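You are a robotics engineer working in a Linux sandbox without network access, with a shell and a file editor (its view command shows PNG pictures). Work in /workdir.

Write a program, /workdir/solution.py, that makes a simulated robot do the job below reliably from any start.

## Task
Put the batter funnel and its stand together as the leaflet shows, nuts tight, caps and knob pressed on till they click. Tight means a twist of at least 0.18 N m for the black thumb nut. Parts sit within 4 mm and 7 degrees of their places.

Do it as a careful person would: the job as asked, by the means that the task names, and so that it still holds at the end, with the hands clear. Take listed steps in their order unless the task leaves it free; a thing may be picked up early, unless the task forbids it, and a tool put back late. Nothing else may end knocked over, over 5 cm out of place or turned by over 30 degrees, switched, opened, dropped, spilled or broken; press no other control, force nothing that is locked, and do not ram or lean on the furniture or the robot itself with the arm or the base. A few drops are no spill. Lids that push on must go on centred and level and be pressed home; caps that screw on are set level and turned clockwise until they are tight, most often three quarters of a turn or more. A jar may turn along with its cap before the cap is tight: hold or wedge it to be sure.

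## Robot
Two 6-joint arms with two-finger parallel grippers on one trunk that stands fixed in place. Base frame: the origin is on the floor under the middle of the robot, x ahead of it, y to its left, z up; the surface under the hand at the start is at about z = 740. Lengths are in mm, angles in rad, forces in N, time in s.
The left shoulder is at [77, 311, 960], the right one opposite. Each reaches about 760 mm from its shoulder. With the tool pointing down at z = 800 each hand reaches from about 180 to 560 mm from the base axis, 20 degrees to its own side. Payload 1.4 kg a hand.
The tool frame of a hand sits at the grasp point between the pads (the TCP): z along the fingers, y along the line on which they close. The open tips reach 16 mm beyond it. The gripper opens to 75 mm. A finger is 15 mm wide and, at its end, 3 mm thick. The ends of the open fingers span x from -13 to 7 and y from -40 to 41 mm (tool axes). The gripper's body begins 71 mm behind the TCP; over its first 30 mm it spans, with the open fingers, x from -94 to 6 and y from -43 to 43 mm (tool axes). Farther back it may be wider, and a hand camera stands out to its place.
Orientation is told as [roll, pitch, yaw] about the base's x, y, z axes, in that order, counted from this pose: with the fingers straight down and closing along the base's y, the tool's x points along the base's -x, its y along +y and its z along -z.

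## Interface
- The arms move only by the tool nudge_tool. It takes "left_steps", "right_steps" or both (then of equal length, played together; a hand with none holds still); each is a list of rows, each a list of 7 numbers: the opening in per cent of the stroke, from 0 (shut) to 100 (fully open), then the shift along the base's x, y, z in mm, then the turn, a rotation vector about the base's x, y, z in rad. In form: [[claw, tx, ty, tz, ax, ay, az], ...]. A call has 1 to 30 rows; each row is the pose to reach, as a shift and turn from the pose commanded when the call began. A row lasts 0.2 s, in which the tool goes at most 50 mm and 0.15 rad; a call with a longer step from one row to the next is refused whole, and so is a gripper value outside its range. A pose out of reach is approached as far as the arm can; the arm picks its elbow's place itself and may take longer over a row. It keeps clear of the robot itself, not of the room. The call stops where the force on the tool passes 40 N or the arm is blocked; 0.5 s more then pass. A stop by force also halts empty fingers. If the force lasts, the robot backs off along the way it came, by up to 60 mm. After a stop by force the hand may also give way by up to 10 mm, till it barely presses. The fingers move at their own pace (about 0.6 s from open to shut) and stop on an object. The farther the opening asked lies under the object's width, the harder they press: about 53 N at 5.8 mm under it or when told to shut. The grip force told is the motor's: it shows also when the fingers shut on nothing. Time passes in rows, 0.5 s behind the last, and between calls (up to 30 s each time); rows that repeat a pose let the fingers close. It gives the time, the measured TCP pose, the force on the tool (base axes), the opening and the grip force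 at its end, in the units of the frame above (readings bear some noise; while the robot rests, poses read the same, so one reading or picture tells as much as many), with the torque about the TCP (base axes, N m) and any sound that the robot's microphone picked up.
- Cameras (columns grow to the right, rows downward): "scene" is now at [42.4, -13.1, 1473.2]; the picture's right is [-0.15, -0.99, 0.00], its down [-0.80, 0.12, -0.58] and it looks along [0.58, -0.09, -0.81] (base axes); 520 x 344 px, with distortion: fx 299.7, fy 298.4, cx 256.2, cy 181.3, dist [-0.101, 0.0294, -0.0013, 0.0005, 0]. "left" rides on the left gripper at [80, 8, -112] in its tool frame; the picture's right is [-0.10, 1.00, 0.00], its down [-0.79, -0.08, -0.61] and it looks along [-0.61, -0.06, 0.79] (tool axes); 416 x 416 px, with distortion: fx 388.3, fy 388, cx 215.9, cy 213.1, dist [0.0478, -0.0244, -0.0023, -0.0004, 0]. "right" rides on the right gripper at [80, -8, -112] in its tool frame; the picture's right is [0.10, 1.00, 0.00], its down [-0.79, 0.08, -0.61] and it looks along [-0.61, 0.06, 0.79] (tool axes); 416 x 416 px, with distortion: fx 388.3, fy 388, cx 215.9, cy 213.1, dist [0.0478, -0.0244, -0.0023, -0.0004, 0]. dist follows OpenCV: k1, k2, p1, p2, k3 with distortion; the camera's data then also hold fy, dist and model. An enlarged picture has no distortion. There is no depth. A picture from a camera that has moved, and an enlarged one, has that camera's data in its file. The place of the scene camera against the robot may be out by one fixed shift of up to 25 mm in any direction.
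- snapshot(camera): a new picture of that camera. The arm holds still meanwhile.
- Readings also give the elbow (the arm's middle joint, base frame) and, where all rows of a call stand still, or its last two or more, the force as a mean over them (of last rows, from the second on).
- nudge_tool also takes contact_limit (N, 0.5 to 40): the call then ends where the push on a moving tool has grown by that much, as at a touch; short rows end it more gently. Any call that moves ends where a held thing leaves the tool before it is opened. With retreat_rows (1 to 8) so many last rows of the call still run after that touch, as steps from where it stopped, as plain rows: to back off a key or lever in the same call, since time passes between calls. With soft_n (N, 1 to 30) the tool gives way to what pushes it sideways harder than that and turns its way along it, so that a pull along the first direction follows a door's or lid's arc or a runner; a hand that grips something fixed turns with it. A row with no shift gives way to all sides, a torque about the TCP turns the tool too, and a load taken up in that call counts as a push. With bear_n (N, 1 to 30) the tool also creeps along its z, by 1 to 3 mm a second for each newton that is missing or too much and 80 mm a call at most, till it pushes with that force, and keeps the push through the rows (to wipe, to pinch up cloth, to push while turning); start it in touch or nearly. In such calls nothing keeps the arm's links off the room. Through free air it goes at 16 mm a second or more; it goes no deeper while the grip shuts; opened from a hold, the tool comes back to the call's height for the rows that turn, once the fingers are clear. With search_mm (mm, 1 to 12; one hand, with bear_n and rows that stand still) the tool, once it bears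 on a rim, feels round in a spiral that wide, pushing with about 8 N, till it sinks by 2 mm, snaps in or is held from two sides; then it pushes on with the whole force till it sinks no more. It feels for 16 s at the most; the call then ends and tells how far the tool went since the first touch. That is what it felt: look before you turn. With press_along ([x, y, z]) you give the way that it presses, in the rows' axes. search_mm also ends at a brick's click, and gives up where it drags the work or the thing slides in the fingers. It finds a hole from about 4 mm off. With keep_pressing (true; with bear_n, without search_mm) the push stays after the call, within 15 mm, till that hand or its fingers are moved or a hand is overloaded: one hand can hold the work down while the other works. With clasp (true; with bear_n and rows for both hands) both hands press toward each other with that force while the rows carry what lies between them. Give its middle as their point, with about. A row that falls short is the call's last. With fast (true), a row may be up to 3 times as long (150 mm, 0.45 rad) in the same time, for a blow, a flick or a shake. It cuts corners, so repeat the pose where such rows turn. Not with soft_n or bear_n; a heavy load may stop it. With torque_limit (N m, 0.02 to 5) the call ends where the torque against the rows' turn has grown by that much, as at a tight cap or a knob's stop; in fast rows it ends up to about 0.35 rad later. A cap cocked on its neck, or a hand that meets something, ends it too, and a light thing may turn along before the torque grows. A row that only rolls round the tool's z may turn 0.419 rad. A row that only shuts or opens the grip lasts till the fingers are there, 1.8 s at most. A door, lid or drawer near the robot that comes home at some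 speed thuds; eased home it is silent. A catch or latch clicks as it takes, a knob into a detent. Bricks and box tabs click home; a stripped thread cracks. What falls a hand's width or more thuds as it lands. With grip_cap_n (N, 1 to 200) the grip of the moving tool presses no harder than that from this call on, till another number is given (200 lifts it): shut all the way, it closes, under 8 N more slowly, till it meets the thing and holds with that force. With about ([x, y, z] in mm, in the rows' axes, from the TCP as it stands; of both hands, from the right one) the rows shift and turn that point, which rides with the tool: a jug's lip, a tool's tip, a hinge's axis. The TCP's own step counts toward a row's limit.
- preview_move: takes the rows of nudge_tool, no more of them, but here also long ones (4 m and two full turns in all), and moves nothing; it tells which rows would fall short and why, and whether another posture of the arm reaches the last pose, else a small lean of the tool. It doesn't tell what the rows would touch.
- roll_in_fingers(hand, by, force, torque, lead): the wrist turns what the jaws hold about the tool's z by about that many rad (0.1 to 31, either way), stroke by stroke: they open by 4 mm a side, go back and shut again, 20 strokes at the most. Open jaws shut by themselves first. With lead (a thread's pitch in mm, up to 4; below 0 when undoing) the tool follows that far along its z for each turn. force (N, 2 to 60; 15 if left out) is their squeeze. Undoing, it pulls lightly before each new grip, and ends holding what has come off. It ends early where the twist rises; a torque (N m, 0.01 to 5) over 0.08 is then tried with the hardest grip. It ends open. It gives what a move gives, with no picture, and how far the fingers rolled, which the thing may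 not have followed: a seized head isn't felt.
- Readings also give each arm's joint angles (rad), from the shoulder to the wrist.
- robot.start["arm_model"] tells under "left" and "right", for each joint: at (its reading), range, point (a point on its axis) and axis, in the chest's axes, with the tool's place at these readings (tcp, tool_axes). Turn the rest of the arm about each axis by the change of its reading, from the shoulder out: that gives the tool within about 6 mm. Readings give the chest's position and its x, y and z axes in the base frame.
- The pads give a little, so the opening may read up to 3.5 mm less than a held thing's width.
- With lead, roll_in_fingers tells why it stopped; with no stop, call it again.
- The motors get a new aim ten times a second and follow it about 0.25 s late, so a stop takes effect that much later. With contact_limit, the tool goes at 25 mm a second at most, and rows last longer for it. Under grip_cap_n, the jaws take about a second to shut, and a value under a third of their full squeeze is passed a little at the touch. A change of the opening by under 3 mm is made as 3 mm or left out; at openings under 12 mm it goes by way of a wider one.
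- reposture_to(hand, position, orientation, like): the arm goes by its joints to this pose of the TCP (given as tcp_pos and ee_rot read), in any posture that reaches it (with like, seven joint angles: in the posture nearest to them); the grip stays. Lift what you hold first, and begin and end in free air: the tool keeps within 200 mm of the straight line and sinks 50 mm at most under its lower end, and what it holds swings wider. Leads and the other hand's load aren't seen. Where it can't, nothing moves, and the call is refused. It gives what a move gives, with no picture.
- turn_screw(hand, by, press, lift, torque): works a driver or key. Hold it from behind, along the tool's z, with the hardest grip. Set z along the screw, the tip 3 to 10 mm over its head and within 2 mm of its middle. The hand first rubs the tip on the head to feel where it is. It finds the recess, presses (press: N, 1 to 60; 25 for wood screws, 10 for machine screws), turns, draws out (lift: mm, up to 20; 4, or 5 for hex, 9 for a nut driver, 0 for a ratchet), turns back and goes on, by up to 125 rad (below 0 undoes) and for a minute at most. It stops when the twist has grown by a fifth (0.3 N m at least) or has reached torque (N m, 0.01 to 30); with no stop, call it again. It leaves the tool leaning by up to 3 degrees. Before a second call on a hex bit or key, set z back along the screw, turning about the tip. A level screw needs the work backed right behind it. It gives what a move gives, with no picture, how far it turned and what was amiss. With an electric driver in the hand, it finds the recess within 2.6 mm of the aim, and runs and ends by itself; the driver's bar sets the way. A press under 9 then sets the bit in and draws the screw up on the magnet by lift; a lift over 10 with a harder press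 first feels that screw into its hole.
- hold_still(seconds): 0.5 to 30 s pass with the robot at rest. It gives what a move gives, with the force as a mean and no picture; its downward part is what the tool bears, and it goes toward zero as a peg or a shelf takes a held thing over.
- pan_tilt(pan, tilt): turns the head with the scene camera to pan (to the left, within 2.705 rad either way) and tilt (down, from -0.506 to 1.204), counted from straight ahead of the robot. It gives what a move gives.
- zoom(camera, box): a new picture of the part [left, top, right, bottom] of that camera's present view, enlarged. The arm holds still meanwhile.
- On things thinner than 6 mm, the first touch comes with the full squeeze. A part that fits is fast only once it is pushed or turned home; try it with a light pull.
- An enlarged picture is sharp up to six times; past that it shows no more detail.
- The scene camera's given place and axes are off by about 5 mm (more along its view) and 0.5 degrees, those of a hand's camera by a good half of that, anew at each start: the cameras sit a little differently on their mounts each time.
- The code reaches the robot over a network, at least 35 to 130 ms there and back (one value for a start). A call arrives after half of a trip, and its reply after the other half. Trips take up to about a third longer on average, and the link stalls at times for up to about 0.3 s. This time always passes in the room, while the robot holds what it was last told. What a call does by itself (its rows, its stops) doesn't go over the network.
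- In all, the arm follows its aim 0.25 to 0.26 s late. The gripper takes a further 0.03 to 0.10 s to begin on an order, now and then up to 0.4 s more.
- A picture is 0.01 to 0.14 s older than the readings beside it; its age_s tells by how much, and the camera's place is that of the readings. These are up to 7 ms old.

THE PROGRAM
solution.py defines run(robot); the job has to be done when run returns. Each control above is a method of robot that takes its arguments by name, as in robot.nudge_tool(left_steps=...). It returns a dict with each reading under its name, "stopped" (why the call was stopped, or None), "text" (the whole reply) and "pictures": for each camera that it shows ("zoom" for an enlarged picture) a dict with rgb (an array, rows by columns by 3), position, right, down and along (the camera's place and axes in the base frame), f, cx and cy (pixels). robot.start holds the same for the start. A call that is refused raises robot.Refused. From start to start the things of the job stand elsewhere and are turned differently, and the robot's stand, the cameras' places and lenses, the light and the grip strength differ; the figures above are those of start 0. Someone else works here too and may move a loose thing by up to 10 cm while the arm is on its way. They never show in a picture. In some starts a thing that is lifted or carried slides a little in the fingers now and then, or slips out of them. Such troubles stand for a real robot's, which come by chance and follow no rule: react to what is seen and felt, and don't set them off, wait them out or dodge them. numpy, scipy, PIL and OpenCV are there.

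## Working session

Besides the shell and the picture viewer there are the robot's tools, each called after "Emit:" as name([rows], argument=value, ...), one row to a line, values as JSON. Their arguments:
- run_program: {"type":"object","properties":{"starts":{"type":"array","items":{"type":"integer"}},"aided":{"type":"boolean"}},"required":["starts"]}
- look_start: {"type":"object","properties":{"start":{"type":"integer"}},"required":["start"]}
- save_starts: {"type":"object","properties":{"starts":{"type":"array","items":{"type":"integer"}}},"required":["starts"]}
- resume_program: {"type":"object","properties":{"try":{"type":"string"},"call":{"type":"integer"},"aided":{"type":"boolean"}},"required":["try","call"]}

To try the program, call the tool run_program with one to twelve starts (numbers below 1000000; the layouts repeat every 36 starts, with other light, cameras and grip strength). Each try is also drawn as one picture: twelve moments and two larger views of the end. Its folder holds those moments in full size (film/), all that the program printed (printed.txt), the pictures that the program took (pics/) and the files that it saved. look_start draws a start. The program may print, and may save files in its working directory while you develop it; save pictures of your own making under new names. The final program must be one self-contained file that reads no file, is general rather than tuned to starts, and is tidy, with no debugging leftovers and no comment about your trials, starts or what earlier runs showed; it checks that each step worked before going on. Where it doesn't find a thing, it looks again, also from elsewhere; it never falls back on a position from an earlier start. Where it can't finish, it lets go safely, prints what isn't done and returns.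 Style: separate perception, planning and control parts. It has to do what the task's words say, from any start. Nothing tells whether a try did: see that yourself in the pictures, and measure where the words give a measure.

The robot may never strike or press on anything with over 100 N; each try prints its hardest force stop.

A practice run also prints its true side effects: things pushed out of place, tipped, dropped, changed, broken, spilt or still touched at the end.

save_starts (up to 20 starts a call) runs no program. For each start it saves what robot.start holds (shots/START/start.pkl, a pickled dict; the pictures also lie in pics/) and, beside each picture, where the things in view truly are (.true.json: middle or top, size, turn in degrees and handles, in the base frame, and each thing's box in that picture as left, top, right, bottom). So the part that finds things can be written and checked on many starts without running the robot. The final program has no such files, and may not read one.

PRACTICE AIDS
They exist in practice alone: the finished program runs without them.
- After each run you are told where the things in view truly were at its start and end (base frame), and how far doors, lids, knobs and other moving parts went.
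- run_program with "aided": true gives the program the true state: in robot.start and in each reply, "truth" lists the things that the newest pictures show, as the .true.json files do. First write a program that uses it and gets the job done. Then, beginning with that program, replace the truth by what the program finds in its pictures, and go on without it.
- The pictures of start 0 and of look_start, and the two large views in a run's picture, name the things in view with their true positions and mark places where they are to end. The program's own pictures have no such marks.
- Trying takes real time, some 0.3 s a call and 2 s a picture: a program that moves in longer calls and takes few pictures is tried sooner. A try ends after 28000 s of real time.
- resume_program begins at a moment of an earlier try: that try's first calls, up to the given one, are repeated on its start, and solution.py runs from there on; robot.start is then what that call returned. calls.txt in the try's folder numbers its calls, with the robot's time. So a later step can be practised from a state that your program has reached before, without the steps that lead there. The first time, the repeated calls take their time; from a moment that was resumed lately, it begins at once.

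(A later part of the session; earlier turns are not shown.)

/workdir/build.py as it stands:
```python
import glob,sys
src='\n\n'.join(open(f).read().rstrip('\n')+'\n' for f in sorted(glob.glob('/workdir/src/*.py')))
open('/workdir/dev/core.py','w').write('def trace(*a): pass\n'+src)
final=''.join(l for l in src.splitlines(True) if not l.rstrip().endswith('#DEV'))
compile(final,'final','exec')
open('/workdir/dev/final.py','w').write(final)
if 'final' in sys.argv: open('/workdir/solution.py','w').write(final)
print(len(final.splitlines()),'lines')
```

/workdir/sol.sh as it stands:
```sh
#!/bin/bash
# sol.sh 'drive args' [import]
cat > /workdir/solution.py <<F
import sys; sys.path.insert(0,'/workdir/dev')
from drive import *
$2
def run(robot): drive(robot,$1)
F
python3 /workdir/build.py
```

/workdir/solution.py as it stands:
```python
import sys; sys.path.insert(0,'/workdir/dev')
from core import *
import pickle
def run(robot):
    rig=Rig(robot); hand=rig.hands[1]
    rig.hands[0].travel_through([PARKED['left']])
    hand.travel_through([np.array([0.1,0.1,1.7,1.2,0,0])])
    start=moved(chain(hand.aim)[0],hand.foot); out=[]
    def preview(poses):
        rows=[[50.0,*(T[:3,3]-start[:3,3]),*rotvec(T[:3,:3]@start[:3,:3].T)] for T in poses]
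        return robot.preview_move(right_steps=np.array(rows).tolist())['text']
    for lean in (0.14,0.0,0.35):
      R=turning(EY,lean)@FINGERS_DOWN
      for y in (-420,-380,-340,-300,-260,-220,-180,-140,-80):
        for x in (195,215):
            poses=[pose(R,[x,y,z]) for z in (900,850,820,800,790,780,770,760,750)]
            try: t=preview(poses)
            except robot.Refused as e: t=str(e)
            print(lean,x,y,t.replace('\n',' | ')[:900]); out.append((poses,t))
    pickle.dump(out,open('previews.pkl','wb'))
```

```bash
cd /workdir; cat src/i_control.py; cat dev/drive.py
```

```text
# ======================================================================================
# Control: the robot, its hands and cameras
# ======================================================================================

ARM_FOOT = {"left": np.array([60.0, 300.0, 0.0]), "right": np.array([60.0, -300.0, 0.0])}
JOINT_FRICTION = np.array([5.0, 16.0, 10.0, 8.5, 6.0, 7.5]) / 1000


def camera_pose(data):
    U, _, V = np.linalg.svd(np.array([data["right"], data["down"], data["along"]]).T)
    return pose(U @ V, data["position"])


def eased(length, top=46.0):
    """The shares of a way that rows reach which start and end slowly."""
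    for count in itertools.count(1):
        k = np.arange(count)
        steps = np.minimum(np.minimum(14 + 16 * k, 7 + 13 * k[::-1]), top)
        if steps.sum() >= length:
            return np.cumsum(steps) / steps.sum()


class Hand:
    """One arm with its gripper and camera. Its moves are told as true poses of the tool in the world.

    The joints are springs with friction: each one trails its aim by its friction, on the side it came from.
    The span is the opening with which the fingers take their present load and let it go; they hold it between the widths.
    """

    def __init__(self, rig, side):
        self.rig, self.side = rig, side
        self.foot = ARM_FOOT[side] + rig.reply["chest position"]
        self.tool = ArmErrors(rig.belief, rig.base, self.foot, self.joints_read())
        self.lens = rig.reply["pictures"][side]
        self.cast = colour_cast(self.lens["rgb"])
        self.mounts = [inverse(self.pose_read()) @ camera_pose(self.lens)]
        self.camera = Frame(rig.belief, self.mounts[0], spread(3.0, 0.005), self.tool)
        self.aim = self.tool.q
        self.friction = JOINT_FRICTION
        self.opening = self.span = FULL_OPENING
        self.widths = (0, 0)
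        self.load = self.grip = None
        self.limbs = [Solid(shape) for shape in LIMBS]

    def pose_read(self):
        reply = self.rig.reply
        return pose(Rotation.from_euler("xyz", reply[self.side + "_ee_rot"]).as_matrix() @ FINGERS_DOWN,
                    reply[self.side + "_tcp_pos"])

    def joints_read(self):
        return solve_joints(moved(self.pose_read(), -self.foot), clip=True)

    @property
    def T(self):
        return self.tool.T

    @property
    def width(self):
        return self.rig.reply[self.side + "_grip_width"]

    @property
    def shape(self):
        return hand_shape(round(self.width))

    @property
    def torque(self):
        return self.rig.reply[self.side + "_ft_torque"]

    @property
    def holds(self):
        """Whether the fingers have stopped on something as wide as their load."""
        return max(self.widths[0], 1.2) < self.width < self.widths[1]

    def get_ready(self, grips):
        self.span, self.widths = grips.opening, grips.widths

    def solids(self):
        """The hand and the arm's links as they hide things from the cameras."""
        joints = self.tool.rough_chain(self.tool.q)[1][1:5]
        for limb, start, end in zip(self.limbs, joints, joints[1:]):
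            limb.at = pose(swing(EZ, end - start), start)
        return [self, *self.limbs]

    def balls(self):
        """Balls that cover the hand and what it holds."""
        balls = hand_balls(round(self.width))
        if self.load is None:
            return balls
        skin = apply(self.load.value, self.load.shape.skin[::len(self.load.shape.skin) // 180 + 1])
        return np.vstack([balls, np.c_[skin, np.ones(len(skin))]])

    def view(self):
        return Lens(self.lens, self.camera)

    def picture(self, box=None):
        data = self.rig.photograph(self.side, box)
        seen = camera_pose(data)
        if len(self.mounts) < 12:
            self.mounts.append(inverse(self.pose_read()) @ seen)
        mount = pose(Rotation.from_matrix([m[:3, :3] for m in self.mounts]).mean().as_matrix(),
                     np.mean(self.mounts, 0)[:3, 3])
        self.tool.read(solve_joints(moved(seen @ inverse(mount), -self.foot), clip=True))
        return Picture(data, self.camera)

    def play(self, aims, expected=None, **options):
        """Send the motors through these aims, a row for each, or more where they lie far apart.

        Returns whether they were stopped for the expected reason; any other stop is a trouble.
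        """
        rows, last = [], self.aim
        for q in aims:
            if not joint_room(q) > -0.03:
                raise Trouble("a pose is out of reach")
            rows += list(np.linspace(last, q, int(travel(last, q) / 48) + 2)[1:])
            last = q
        for first in range(0, len(rows), 30):
            start, batch = chain(self.aim)[0], np.array(rows[first:first + 30])
            steps = [[self.opening / FULL_OPENING * 100, *(T[:3, 3] - start[:3, 3]),
                      *rotvec(T[:3, :3] @ start[:3, :3].T)] for T in chain(batch)[0]]
            reply = self.rig.call("nudge_tool", **{self.side + "_steps": np.array(steps).tolist()}, **options)
            self.aim = self.tool.q if reply["stopped"] else batch[-1]
            if reply["stopped"] and expected and expected in reply["stopped"]:
                return True
            if reply["stopped"]:
                raise Trouble(reply["stopped"])
        return False

    def follow(self, path, free=True, **options):
        """Go through these motor angles, leading each joint by its friction. Free moves tell what the lead is."""
        q0, lead = self.tool.q, self.aim - self.tool.q
        aims, way, last, turned_at = [], np.zeros(6), q0, q0
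        for q in path:
            going = np.abs(q - last) > 0.0008
            turned_at = np.where(going & (np.sign(q - last) != way), last, turned_at)
            way, last = np.where(going, np.sign(q - last), way), np.where(going, q, last)
            aims.append(np.clip(q + np.where(way != 0, way * self.friction, lead), JOINT_LOW - 0.02, JOINT_HIGH + 0.02))
        stopped = self.play(aims, **options)
        trace('follow', self.side, free, q0, lead, way, path[-1], self.aim, self.tool.q, len(path))  #DEV
        if free:
            q = self.tool.q
            turned_back = (way * lead < -0.8 * self.friction) & (np.abs(q - q0).max() < 0.15)
            self.friction = np.clip(self.friction - 0.15 * turned_back * way * (q - path[-1]),
                                    0.4 * JOINT_FRICTION, 2 * JOINT_FRICTION)
            self.aim = q + np.where(way * (q - turned_at) > 0.003, way * self.friction,
                                    np.clip(self.aim - q, -self.friction, self.friction))
        return stopped

    def travel_through(self, corners):
        path, last = [], self.tool.q
        for q in corners:
            path += list(last + eased(travel(last, q))[:, None] * (q - last))
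            last = q
        self.follow(path)

    def slide(self, poses, step=14.0, free=True):
        """Go in straight lines through these poses."""
        path, last = [], self.T
        for T in poses:
            length = max(np.linalg.norm(T[:3, 3] - last[:3, 3]), 200 * np.linalg.norm(rotvec(T[:3, :3] @ last[:3, :3].T)))
            path += [self.tool.joints_for(between(last, T, share))
                     for share in np.linspace(0, 1, int(length / step) + 2)[1:]]
            last = T
        if path:
            self.follow(path, free)

    def offset(self, goal, point):
        """The shift of a point of the tool and the tool's turn that lead to the goal."""
        return np.r_[apply(goal, point) - apply(self.T, point), rotvec(goal[:3, :3] @ self.T[:3, :3].T)]

    def nudge(self, goal, point, weights, free=True):
        """One small step toward the goal, made by those joints that will carry it out most surely."""
        q, lead = self.tool.q, self.aim - self.tool.q
        root = np.kron(np.eye(2), self.tool.root()[:3, :3])
        J, wanted = weights[:, None] * (root @ jacobian(q, point)), weights * self.offset(goal, point)
        best = (np.inf, None)
        for used in itertools.product((0, 1), repeat=6):
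            step = np.linalg.solve((J * used).T @ (J * used) + 25 * np.eye(6), (J * used).T @ wanted)
            doubt = (0.0007 + 0.13 * np.abs(np.sign(step) * self.friction - lead)) * used
            cost = ((J @ step - wanted) ** 2).sum() + ((J * doubt) ** 2).sum()
            if cost < best[0]:
                best = (cost, step)
        self.follow([q + best[1]], free)

    def steer(self, goal, point, lever, tolerance, tries=5, heights=0.4):
        """Bring a point of the tool to where the goal has it.

        A turn counts as a shift at the lever's length, and heights count less than other shifts.
        """
        weights = np.array([1, 1, heights, lever, lever, lever])
        for _ in range(tries):
            if np.linalg.norm(weights * self.offset(goal, point)) < tolerance:
                break
            self.nudge(goal, point, weights)
        trace('steer', self.side, self.offset(goal, point) * [1, 1, 1, 1e3, 1e3, 1e3], _)  #DEV

    def land(self, goal, point):
        """Bring a point of the tool down to the face that lies where the goal has it. Returns whether it met that spot."""
        for _ in range(3):
            self.slide([moved(goal, 7 * EZ)])
            self.steer(moved(goal, 2.5 * EZ), point, 10, 1.0, heights=0.7)
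            self.steer(goal, point, 10, 0.7, heights=0.7)
            miss = self.offset(goal, point)
            trace('land', miss, _)  #DEV
            if np.hypot(*miss[:2]) < 1.2 and miss[2] > -1.3:
                return True
        return False

    def give_for(self, force, point, q):
        """How far the aims must lie beyond the joint angles q for a point of the tool to press with a force (N)."""
        return jacobian(q, point)[:3].T @ (force @ self.tool.root()[:3, :3] / 1000) / JOINT_STIFFNESS

    def press(self, force, point, rocking=0.0):
        """Press down with a point of the tool, rising to a force and easing off again.

        If it lags too far behind its aim, the arm counts as blocked; in a soft posture it therefore presses less.
        """
        q, asides = self.tool.q, np.repeat([EX, EY, -EX, -EY], 2, 0) * rocking if rocking else []
        ramp = np.outer(np.linspace(0, -min(force, 215 / softness(q)), 7), EZ)
        forces = [*ramp[1:], *ramp[[-1] * 4], *(ramp[-1] + aside for aside in asides), *ramp[-2::-1], *ramp[[0] * 3]]
        self.play([np.clip(q + self.give_for(F, point, q), JOINT_LOW, JOINT_HIGH) for F in forces], expected="blocked")

    def relax(self):
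        self.play([self.tool.q])

    def open(self, width):
        self.opening = min(width, FULL_OPENING)
        self.relax()

    def shut(self, squeeze):
        self.opening = 0.0
        self.play([self.aim], grip_cap_n=squeeze if squeeze < 50 else 200)


class Rig:
    """The robot: its latest readings, the belief about it, its head and hands.

    It listens for parts that click on, and counts those that have popped off and not snapped back.
    """

    def __init__(self, robot):
        self.robot, self.reply = robot, robot.start
        self.belief = Belief()
        self.base = Frame(self.belief, np.eye(4), np.zeros((6, 6)))
        self.head = Frame(self.belief, np.eye(4), np.zeros((6, 6)), self.base)
        self.lens = robot.start["pictures"]["scene"]
        self.cast = colour_cast(self.lens["rgb"])
        self.clicked, self.popped = False, 0
        self.hands = [Hand(self, side) for side in ARM_FOOT]

    def other(self, hand):
        return self.hands[hand is self.hands[0]]

    def arms(self):
        return [solid for hand in self.hands for solid in hand.solids()]

    def ask(self, name, **arguments):
        try:
            reply = getattr(self.robot, name)(**arguments)
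        except self.robot.Refused as refusal:
            raise Trouble(f"the robot refused: {refusal}") from refusal
        heard = " ".join(line for line in reply["text"].splitlines() if line.startswith("heard"))
        for sound in re.findall("snap|click|pop", heard):
            if sound == "pop":
                self.popped += 1
            elif self.popped:
                self.popped -= 1
            else:
                self.clicked = True
        return reply

    def call(self, name, **arguments):
        self.reply = self.ask(name, **arguments)
        for hand in self.hands:
            hand.tool.read(hand.joints_read())
        return self.reply

    def photograph(self, camera, box=None):
        if box is None:
            return self.ask("snapshot", camera=camera)["pictures"][camera]
        return self.ask("zoom", camera=camera, box=[int(v) for v in box])["pictures"]["zoom"]

    def turn_head(self, pan, tilt):
        self.call("pan_tilt", pan=float(pan), tilt=float(tilt))
        data = self.photograph("scene")
        self.head.reset(self.base.T @ camera_pose(data), spread(14.0, 0.01), self.base)
        return Picture(data, self.head)

    def view(self):
        return Lens(self.lens, self.head)

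    def picture(self, box=None):
        return Picture(self.photograph("scene", box), self.head)
"""dev driver: logging, checkpoints, truth-fed survey"""
import core, pickle, time, os, glob, sys, traceback
from tools import *
STATE=dict(n=0,looks=0,follow=[],job=None,t0=time.time(),truth={})
def log(*a):
    j=STATE['job']; t=j.rig.reply['time_s'] if j else 0
    with open('log.txt','a') as f: print(f"[{STATE['n']} {t:.0f}s]",*a,file=f)
class Wrap:
    def __init__(s,r): s.r=r; s.start=r.start; s.Refused=r.Refused
    def __getattr__(s,name):
        def f(**k):
            rep=getattr(s.r,name)(**k); STATE['n']+=1
            if rep.get('stopped'): log('STOPPED',rep['stopped'])
            odd=[l for l in rep['text'].splitlines() if name not in('zoom','snapshot') and not l.startswith(('time_s','left_','right_','chest','head','left joints','right joints','stops so'))]
            odd=[l for l in odd if 'stopped' not in l]
            if odd: log('TEXT',' | '.join(odd)[:300])
            if 'truth' in rep: STATE['last_truth']=rep['truth']
            return rep
        return f
def name_of(b): return b.kind.name if hasattr(b,'kind') else [k for k,v in vars(core).items() if v is b.shape][0]
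def trace(tag,*a):
    if tag=='follow': STATE['follow'].append(a); return
    if tag=='look':
        pic,bodies,blockers,fit=a; k=STATE['looks']=STATE['looks']+1; os.makedirs('looks',exist_ok=True)
        side=[h.side for h in STATE['job'].rig.hands if h.camera is pic.camera]
        B=pic.camera.belief; saved=B.save(); before=[inverse(pic.camera.T)@b.T for b in bodies]
        if fit.change is not None: B.restore(saved,fit.change)
        pic.T=pic.camera.T; rgb=pic.rgb; pic.rgb=bright(rgb); im=overlay(pic,bodies,blockers,px=7); pic.rgb=rgb
        if side: pickle.dump((dict(freeze(pic),rgb=cv2.imencode('.png',pic.rgb)[1]),[(name_of(b),b.T) for b in bodies],[(name_of(b),b.T) for b in blockers if hasattr(b,'kind') and b not in bodies],[(h.T,round(h.width)) for h in STATE['job'].rig.hands]),open(f'looks/{k:03d}.fit','wb'))
        mv=[np.linalg.norm(apply(inverse(pic.T)@b.T,b.shape.middle)-apply(o,b.shape.middle)) for b,o in zip(bodies,before)]
        B.restore(saved); pic.T=pic.camera.T
        im=np.ascontiguousarray(im[::-1,::-1] if side else im); cv2.putText(im,f"{k} {fit.score:.2f}",(4,20),0,.6,(255,255,0),2); save_img(f'looks/{k:03d}.jpg',im)
        log(f'look {k}',side[0][0] if side else 'head',f'{fit.score:.2f} s{fit.surprise:.1f}',*[f"{name_of(b)}:{fit.score_of(b):.2f}/{len(fit.hits.get(b,()))}/{m:.1f}" for b,m in zip(bodies,mv)]); return
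    if tag=='identify':
        pic,rated,canvas=a; rated=[(g.search,g) for g in rated]; S,best=max(rated,key=lambda p:p[1].merit,default=(None,None)); k=STATE['looks']=STATE['looks']+1; os.makedirs('looks',exist_ok=True)
        side=[h.side for h in STATE['job'].rig.hands if h.camera is pic.camera]; im=bright(pic.rgb); where=(); found=best is not None and best.sure
        tilt=lambda T: round(np.degrees(np.arccos(T[2,2].clip(-1,1))))
        if best is not None and best.fitted is not None:
            rgb=pic.rgb; pic.rgb=im; im=overlay(pic,[Solid(S.kind.shape,at=best.fitted)],S.scene.blockers(),px=7); pic.rgb=rgb; where=(apply(best.fitted,S.kind.shape.middle),)
        name=S.kind.name if S else '-'
        im=np.ascontiguousarray(im[::-1,::-1] if side else im); cv2.putText(im,f"{k} {name} {'' if found else 'NO'}",(4,20),0,.6,(255,255,0),2); save_img(f'looks/{k:03d}.jpg',im)
        gs=sorted([(s,g) for s,g in rated if g.fitted is not None],key=lambda p:-p[1].merit)
        STATE.setdefault('rated',[]).append((k,[(s.kind.name,apply(g.fitted,s.kind.shape.middle),tilt(g.fitted),*g.notes,g.sure,g.merit) for s,g in gs]))
        if side or STATE.get('keep'): pickle.dump((freeze(pic),[(s.kind.name,g.fitted,g.merit) for s,g in gs],STATE.get('last_truth')),open(f'looks/{k:03d}.pkl','wb'))
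        rival=[(s,g) for s,g in gs if s is not gs[0][0] or (abs if s.kind.flips else float)(g.fitted[:3,2]@gs[0][1].fitted[:3,2])<.8][:1]
        if gs and S.kind.colour!='steel':
            row=[canvas.tones*(.6+.4*canvas.free[:,None])]
            for s_,g in gs[:1]+rival:
                canvas.compare(s_.kind,g.fitted); layers,used,pred,shown=canvas.last; d=canvas.blurred(canvas.backdrop*~shown[:,None]); d[used]+=pred; row.append(d)
            row=np.hstack([cv2.resize(np.uint8(np.clip(r*1.2,0,255)).reshape(canvas.side,canvas.side,3),(166,166),interpolation=cv2.INTER_CUBIC)[::-1 if side else 1,::-1 if side else 1] for r in (row+[0*row[0]])[:3]])
            cv2.putText(row,f"{k} "+' '.join(f"{s_.kind.name[-3:]}{tilt(g.fitted)}:{g.merit:.0f}" for s_,g in gs[:1]+rival),(4,16),0,.5,(255,0,0),1); save_img(f'looks/{k:03d}r.jpg',row)
        log(f'ident {k}',side[0][0] if side else 'head',name,'OK' if found else 'no',*where,*[f"[{s.kind.name[-3:]} {tilt(g.fitted)} e{g.notes[0]:.2f} c{g.notes[1]:.2f} g{g.notes[2]:.2f} m{g.merit:.4g}]" for s,g in gs[:1]+rival]); return
    if tag=='TROUBLE':
        checkpoint(STATE['job'],'t')
        if not isinstance(a[-1],Trouble): log('BUG Error',traceback.format_exc())
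    log(tag,*[round(float(v),2) if isinstance(v,(float,np.floating)) else v for v in a])
core.trace=trace
SHARED={id(v):('g',k) for k,v in vars(core).items() if isinstance(v,Shape)}; SHARED.update({id(v):('k',k) for k,v in KINDS.items()}); SHARED.update({id(v):('p',k) for k,v in enumerate(PLACES)})
class P(pickle.Pickler):
    def persistent_id(s,o): return ('r',0) if isinstance(o,Wrap) else SHARED.get(id(o))
def checkpoint(job,tag):
    os.makedirs('ck',exist_ok=True); job.rig.reply={k:v for k,v in job.rig.reply.items() if k!='pictures'}
    with open(f"ck/{STATE['n']:04d}_{tag}.pkl",'wb') as f: P(f).dump((job,STATE['n'],STATE['looks']))
    log('CHECKPOINT',tag,f"real {time.time()-STATE['t0']:.0f} cpu {time.process_time():.0f}")
def load(path,robot):
    class U(pickle.Unpickler):
        def persistent_load(s,i): return robot if i[0]=='r' else {'g':vars(core),'k':KINDS,'p':PLACES}[i[0]][i[1]]
    job,STATE['n'],STATE['looks']=U(open(path,'rb')).load()
    if not hasattr(job,'done'):
        job.done=[p for p in PLACES if p.name in getattr(job.scene,'fitted',())]; job.rig.clicked=False
        for h in job.rig.hands: h.limbs=[Solid(s) for s in LIMBS]
    for h in job.rig.hands: h.__dict__.setdefault('span',75.); h.__dict__.setdefault('widths',(0,0))
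    job.rig.__dict__.setdefault('popped',0)
    return job
def drive(robot,resume=None,stop=None,hook=None,skip=(),tries=3):
    core.ATTEMPTS=tries
    robot=Wrap(robot)
    try:
        if robot.start['time_s']>0:
            paths=[p for r in resume.split() for p in glob.glob('/workdir/runs/'+r)]
            def misfit(p):
                r=load(p,robot).rig.reply; return abs(r['time_s']-robot.start['time_s'])/10+sum(np.abs(np.subtract(r[k],robot.start[k])).sum() for k in('left_tcp_pos','right_tcp_pos'))
            path=min(paths,key=misfit); job=STATE['job']=load(path,robot); log('RESUMED',path)
        else:
            job=STATE['job']=Job(robot); job.prepare(); log('MISSING',[p.kind.name for p in job.scene.parts if p.state=='missing']); checkpoint(job,'p')
        if not job.done and 'p' not in skip: job.clear_site()
        if hook: return hook(job)
        for k,place in enumerate(PLACES[:stop]):
            if place not in job.done and k not in skip:
                checkpoint(job,str(k)); log('=====',place.name)
                job.complete(place)
                if job.rig.popped: log('MEND'); job.mend()
        checkpoint(job,'end'); job.finish(); print('done')
    except Exception:
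        log(traceback.format_exc()); print('failed')
```

```bash
cd /workdir; cat src/g_scene.py; cat lg.sh
```

```text
# ======================================================================================
# Perception: the board and the parts on it
# ======================================================================================


class Trouble(Exception):
    """A look, a move or a step went otherwise than planned."""


class Gone(Trouble):
    """A part isn't where it was left."""


class Lost(Trouble):
    """A search of the whole table hasn't found a part."""


def zoom_box(view, points, margin, least=70):
    """The part of a camera's view, of the view's own proportions, that shows these points with a margin (mm)."""
    points = np.atleast_2d(points)
    u = view.project(points)
    span = np.ptp(u, axis=0) + 2 * margin * view.scale_at(points.mean(0))
    size = view.size * np.clip((span / view.size).max(), least / view.size[0], 1)
    corner = np.clip((u.min(0) + u.max(0) - size) / 2, 0, view.size - size)
    return None if size[0] > 0.85 * view.size[0] else np.r_[corner, corner + size]


class Part(Body):
    """One part of the job: missing, loose, held or fitted."""

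    def __init__(self, belief, kind):
        super().__init__(belief, kind.shape, np.eye(4), FIXED)
        self.kind, self.state, self.tried = kind, "missing", []

    @property
    def middle(self):
        return apply(self.T, self.shape.middle)

    @property
    def corners(self):
        return apply(self.T, self.shape.corners)

    @property
    def points(self):
        """Points just inside the part's surface."""
        skin = self.shape.skin[::len(self.shape.skin) // 60 + 1]
        return apply(self.T, 0.8 * skin + 0.2 * self.shape.middle)

    def play(self, shift, turn, axes=np.eye(3), about=None):
        """The covariance of shifts and turns along these world axes, about a point of the part (else its middle)."""
        A = adjoint(pose(self.T[:3, :3].T @ axes, self.shape.middle if about is None else about))
        if self.kind.turns == 0:
            A[5] = 0
        return A @ spread(shift, turn) @ A.T

    def slip(self, hand, slack):
        """The covariance of a slide and a turn between a hand's pads."""
        return slack ** 2 * self.play([1.5, 0.3, 1.5], [0.012, 0.05, 0.012], hand.T[:3, :3], apply(inverse(self.value), PAD))

    def distrust(self, grips):
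        """A cost for each grip, by how often it or another one at the same angle has failed on this part."""
        failures = sum((np.abs(grips.T - T)[:, :3, :size].max((1, 2)) < 0.1) for T in self.tried for size in (3, 3, 4))
        return np.where(failures < 6, failures, np.inf)

    def lay(self, T, shift, turn):
        """Believe that the part lies loose about here. On its side it may have rolled."""
        self.reset(T, FIXED)
        self.loosen(self.play(shift, turn) + self.play(0.0, [0, 0, 0.3 * np.hypot(*T[:2, 2])], T[:3, :3]))
        self.state = "loose"


class Scene:
    """Everything on the table, as far as it is known."""

    def __init__(self, rig):
        belief = rig.belief
        self.rig = rig
        self.plate = Body(belief, PLATE, pose(p=PLATE_Z * EZ), FIXED)
        self.board = Body(belief, BOARD, np.eye(4), spread([1.0, 1.0, 0.5], [0.0005, 0.0005, 0.002]))
        self.holders = Body(belief, HOLDERS, np.eye(4), spread([0.7, 0.7, 0.2], 0.0005), self.board)
        self.table, self.platform = Solid(TABLE), Solid(PLATFORM, rig.base)
        self.floors = [self.board, self.table, self.platform]
        self.furniture = [self.holders, Solid(LEAFLET), Solid(TOWEL)]
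        self.parts = [Part(belief, KINDS[place.kind]) for place in PLACES]
        self.fitted = {"plate": self.plate}
        self.hints, self.refuted = [], []

    def known(self, but=None):
        return [p for p in self.parts if p.state != "missing" and p is not but]

    def loose(self, kind):
        return [p for p in self.parts if p.state == "loose" and p.kind is kind]

    def things(self, but=None):
        return [self.plate, *self.furniture, *(p for p in self.known(but) if p.state != "held")]

    def obstacles(self, but=None):
        return self.floors + self.things(but)

    def blockers(self):
        return [self.board, self.plate, self.holders, self.platform, *self.known(), *self.rig.arms()]

    def coverings(self):
        return [self.platform, Solid(SOCKETS_AND_PEGS, self.plate), *self.furniture, *self.known(), *self.rig.arms()]

    def clutter(self):
        """The layer over the table in which unknown things may lie."""
        return Solid(TALL_CLUTTER if any(p.kind.large and p.state == "missing" for p in self.parts) else LOW_CLUTTER)

    def target(self, place, part=None):
        """The pose of a place; with a part, the one of its kind that lies nearest to the part's pose."""
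        carrier = self.fitted[place.carrier].T
        T = pose((carrier if KINDS[place.kind].turns else self.plate.T)[:3, :3], apply(carrier, place.at))
        if place.guides == LEGS:
            off = np.array([apply(inverse(T) @ self.fitted[name].T, 150 * EZ)[:2] for name in LEGS]) - SOCKETS
            turn = np.mean([x * dy - y * dx for (x, y), (dx, dy) in zip(SOCKETS, off - off.mean(0))]) / 76 ** 2
            T = T @ pose(turning(EZ, turn), [*off.mean(0), 0])
        return T if part is None else part.kind.aligned(T, part.T)

    def obstacles_to_come(self, part):
        """What will stand about when the last part of this one's kind is due: the stand so far, and the parts left."""
        poses, due = {"plate": self.plate.T}, max(k for k, place in enumerate(PLACES) if place.kind == part.kind.name)
        for place in PLACES[:due]:
            poses[place.name] = poses[place.carrier] @ pose(p=place.at)
        later = [KINDS[place.kind] for place in PLACES[due:]]
        return [*self.floors, self.plate, *self.furniture, *(p for p in self.known(part) if p.kind in later),
                *(Solid(KINDS[place.kind].shape, at=poses[place.name]) for place in PLACES[:due])]

    def error(self, part, place):
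        """How far the part's tip is from its place along x, y and z, and by what angle the part is turned from it."""
        T = self.target(place, part)
        return np.r_[apply(part.T, place.tip) - apply(T, place.tip), np.linalg.norm(rotvec(part.T[:3, :3] @ T[:3, :3].T))]

    def install(self, part, place):
        part.hand_over(self.fitted[place.carrier], FIXED)
        if self.rig.clicked:
            part.reset(self.target(place, part), spread(0.5, 0.01), self.fitted[place.carrier])
        part.state, self.fitted[place.name] = "fitted", part

    def sway(self, place, amount):
        """Allow for the play of the fitted parts that a place depends on."""
        for other in PLACES:
            if other.name in (place.carrier, *place.guides) or other.name == "carrier ring" and other.name in self.fitted:
                part = self.fitted[other.name]
                part.loosen(amount ** 2 * part.play(*other.sway, about=other.tip))
        self.plate.loosen(amount ** 2 * spread([0.3, 0.3, 0], [0, 0, 0.002]))

    def floor_at(self, X):
        """The height of the plate, board or table under these points."""
        local = apply(inverse(self.plate.T), X)[..., :2]
        on_plate = ((local > PLATE.low[:2]) & (local < PLATE.high[:2])).all(-1)
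        on_board = (np.abs(np.asarray(X)[..., :2]) < BOARD_HALF).all(-1)
        return np.where(on_plate, PLATE_Z, np.where(on_board, BOARD_Z, TABLE_Z))

    def has_room(self, part, T):
        """Whether a part in this pose would be on the table, and stay out of the board, the plate and the other parts."""
        skin = apply(T, part.shape.skin)
        if skin[:, 0].mean() < TABLE_EDGE - 5:
            return False
        near = [p for p in self.known(part) if np.linalg.norm(p.middle - skin.mean(0)) < (p.kind.size + part.kind.size) * 0.7]
        sunk = self.floor_at(skin + 2 * np.sign(skin)) - skin[:, 2] > 3
        return sunk.mean() < 0.06 and all((p.shape.distance(apply(inverse(p.T), skin)) < 0.5).mean() < 0.2 for p in near)

    def in_sight(self, part, eye):
        """Whether the other things leave most of a part to be seen from this point."""
        return unhidden(part.points, eye, self.obstacles(part)).mean() > 0.7

    def look(self, eye, bodies, points=None, margin=15.0, jolt=None):
        """Take a picture with a hand's camera or the head's, enlarged round the points, and fit the bodies to it.

        If the first body fits badly, it may have had a jolt: a twist with this covariance.
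        """
        picture = eye.picture(None if points is None else zoom_box(eye.view(), points, margin))
        fit, belief = match(picture, bodies, self.blockers()), self.rig.belief
        if jolt is not None and fit.score_of(bodies[0]) < 0.7:
            before = belief.P.copy()
            bodies[0].loosen(jolt)
            wider = match(picture, bodies, self.blockers())
            if wider.score_of(bodies[0]) > max(fit.score_of(bodies[0]) + 0.1, 0.45):
                trace('jolt', fit.score_of(bodies[0]), wider.score_of(bodies[0]))  #DEV
                fit = wider
            else:
                belief.P = before
        trace('look', picture, bodies, self.blockers(), fit)  #DEV
        return fit

    def examine(self, eye, parts, point, reach, guesses=()):
        """The best guess, from an enlarged picture, of how one of these missing parts lies near a point."""
        radius = 0.6 * max(part.kind.size for part in parts) + reach + 4
        picture = eye.picture(zoom_box(eye.view(), point, radius))
        canvas = Canvas(self, picture, eye.cast, parts[0].kind, point, radius)
        rated = [search.rate(guess, canvas) for search in [Search(self, eye, picture, part) for part in parts]
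                 for guess in [*guesses, *(search.guesses(point, reach) if reach else [])]]
        for _ in range(0 if eye is self.rig or not reach else 2):
            leaning = sorted((g for g in rated if g.fitted is not None and g.turn[0] > 0.1), key=lambda g: -g.merit)
            rated += [g.search.rate(Guess(g.fitted, g.shift, g.turn, g.odds), canvas) for g in leaning[:4]]
        best = max(rated, key=lambda guess: guess.merit, default=Guess(pose(p=point), 0, 0))
        spun = respun(picture, best.fitted, self.blockers()) if parts[0].shape is FUNNEL and best.merit > 0.4 else None
        if spun is not None:
            best = best.search.rate(Guess(spun, best.shift, (*best.turn[:2], 0.04), best.odds), canvas)
            rated = [best]  #DEV
        trace('identify', picture, rated, canvas)  #DEV
        return best

    def inspect(self, eye, part):
        """Find out from close by how a loose part lies. Returns whether it is there at all."""
        kind, point = part.kind, part.middle
        believed = Guess(part.T, (3, 3, 2.5), (0.03, 0.03, 0.05) if kind.large else (0.06, 0.06, 0.1), 1.04)
        part.state = "missing"
        best = self.examine(eye, [part], point, 0 if kind.large else 13, [believed])
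        best.sure |= believed.sure
        if not best.adopt() and not kind.large:
            self.refuted.append((kind, point))
        return part.state == "loose"

    def check_ears(self, eye, funnel):
        """Whether the funnel's ears are where they are believed to be. If not, the belief is put right."""
        picture = eye.picture(zoom_box(eye.view(), funnel.corners, 10))
        spun = respun(picture, funnel.T, [body for body in self.blockers() if body is not funnel])
        if spun is not None:
            funnel.reset(spun, funnel.play(2.0, 0.03), funnel.parent)
        return spun is None

    def in_holder(self, eye, part):
        """Look for a missing part in its holders, first upright and then leaning."""
        for lean, home in itertools.product((0.02, 0.06), part.kind.homes):
            poses = [pose(R, apply(self.holders.T, home)) for R in part.kind.orientations(0, 0.4)[:8]]
            guesses = [Guess(T, (75 * lean, 75 * lean, 0.8), (lean, lean, 0.15)) for T in poses if self.has_room(part, T)]
            if guesses and part.state == "missing":
                self.examine(eye, [part], apply(poses[0], part.shape.middle), 0, guesses).adopt()

    def missing(self, kind):
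        return next((p for p in self.parts if p.kind is kind and p.state == "missing"), None)

    def rivals(self, kind):
        """One missing part of this kind, and of each other kind that could be taken for it."""
        kinds = [k for k in KINDS.values() if k.colour == kind.colour and 0.7 < k.size / kind.size < 1.4]
        return list(filter(None, map(self.missing, [kind] if kind.large else kinds)))

    def try_spots(self, eye, kind, spots):
        """Examine the likeliest of these weighted spots for missing parts of a kind, and take the best guesses."""
        tried, guesses = [], []
        for _, spot in sorted(spots, key=lambda pair: -pair[0]):
            wanted = sum(p.kind is kind and p.state == "missing" for p in self.parts)
            enough = sum(g.sure and g.search.kind is kind for g in guesses) >= wanted and len(tried) > wanted
            if not enough and len(tried) < (4 if kind.large else 12) and all(
                    np.linalg.norm(spot - other) > min(kind.size / 2, 40) for other in tried):
                tried.append(spot)
                guesses.append(self.examine(eye, self.rivals(kind), spot, 14 if kind.colour == "steel" else 0.3 * kind.size + 3))
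        for guess, spot in sorted(zip(guesses, tried), key=lambda pair: -pair[0].merit):
            refuted = eye is self.rig and any(k is kind and np.linalg.norm(spot - at) < 20 for k, at in self.refuted)
            if refuted or not guess.adopt():
                self.hints.append((guess.merit, kind, spot))

    def scan(self, eye, boxes):
        """Look for the missing parts, the most striking first, in these parts of a camera's view.

        Steel parts that have fallen over come last, as other parts' edges can feign them.
        """
        pictures = [eye.picture(box) for box in boxes]
        kinds = sorted(KINDS.values(), key=lambda kind: (not kind.large, COLOURS.index(kind.colour), -kind.size))
        wanted = [(kind, rest) for kind in kinds for rest in (kind.rests if kind.colour == "steel" else [None])]
        for kind, rest in sorted(wanted, key=lambda pair: bool(pair[1] and pair[1].tilt)):
            if self.missing(kind):
                searches = [Search(self, eye, picture, self.missing(kind)) for picture in pictures]
                self.try_spots(eye, kind, sum((s.outlines(rest) if rest else s.patches() for s in searches), []))

    def recheck(self, parts):
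        """With the head's camera, check that the plate and these loose parts lie where they did."""
        jolt = spread([25, 25, 0], [0, 0, 0.1])
        fit = self.look(self.rig, [self.plate, self.board], apply(self.plate.T, PLATE.corners), 40, jolt)
        if not fit.accept() and len(fit.hits.get(self.plate, ())) > 150 and fit.score_of(self.plate) < 0.25:
            raise Trouble("the foot plate isn't where it was")
        for part in parts:
            part.hand_over(None, part.play([1.0, 1.0, 0.2], [0.004, 0.004, 0.02]))
            fit = self.look(self.rig, [part], part.corners, jolt=part.play([3, 3, 0.2], 0.04) if part.kind.large else None)
            if fit.length > 1.5 * part.kind.size and not fit.accept(0.4):
                part.state = "missing"

    def survey(self):
        """With the head's camera, check the loose parts and look for the missing ones."""
        rig, view = self.rig, self.rig.view()
        self.hints = []
        self.recheck([p for p in self.parts if p.state == "loose"])
        for part in self.parts:
            if part.state == "missing":
                self.in_holder(rig, part)
        middles = [(x, y, BOARD_Z) for x in (-125, 30, 185) for y in np.linspace(-470, 470, 5)]
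        if any(part.state == "missing" for part in self.parts):
            self.scan(rig, [zoom_box(view, middle, 100) for middle in middles])
#!/bin/bash
# lg.sh RUN [pattern]: short log
for f in runs/$1*/log.txt; do echo "--- $f"; grep -E "${2:-=====|TROUBLE|press|STOPPED|TEXT|MEND|Error}" $f | sed -E 's/ [0-9]+s\]/]/; s/\(left hand\)|\(right hand\)//; s/stopped in row//' | cut -c1-${3:-110}; done
```

```bash
cd /workdir; ./sol.sh "tries=8"; cat solution.py; df -h /workdir | tail -1; du -sh runs
```

```text
3042 lines
import sys; sys.path.insert(0,'/workdir/dev')
from drive import *

def run(robot): drive(robot,tries=8)
/dev/vda        252G   16G   66G  20% /
15G	runs
```

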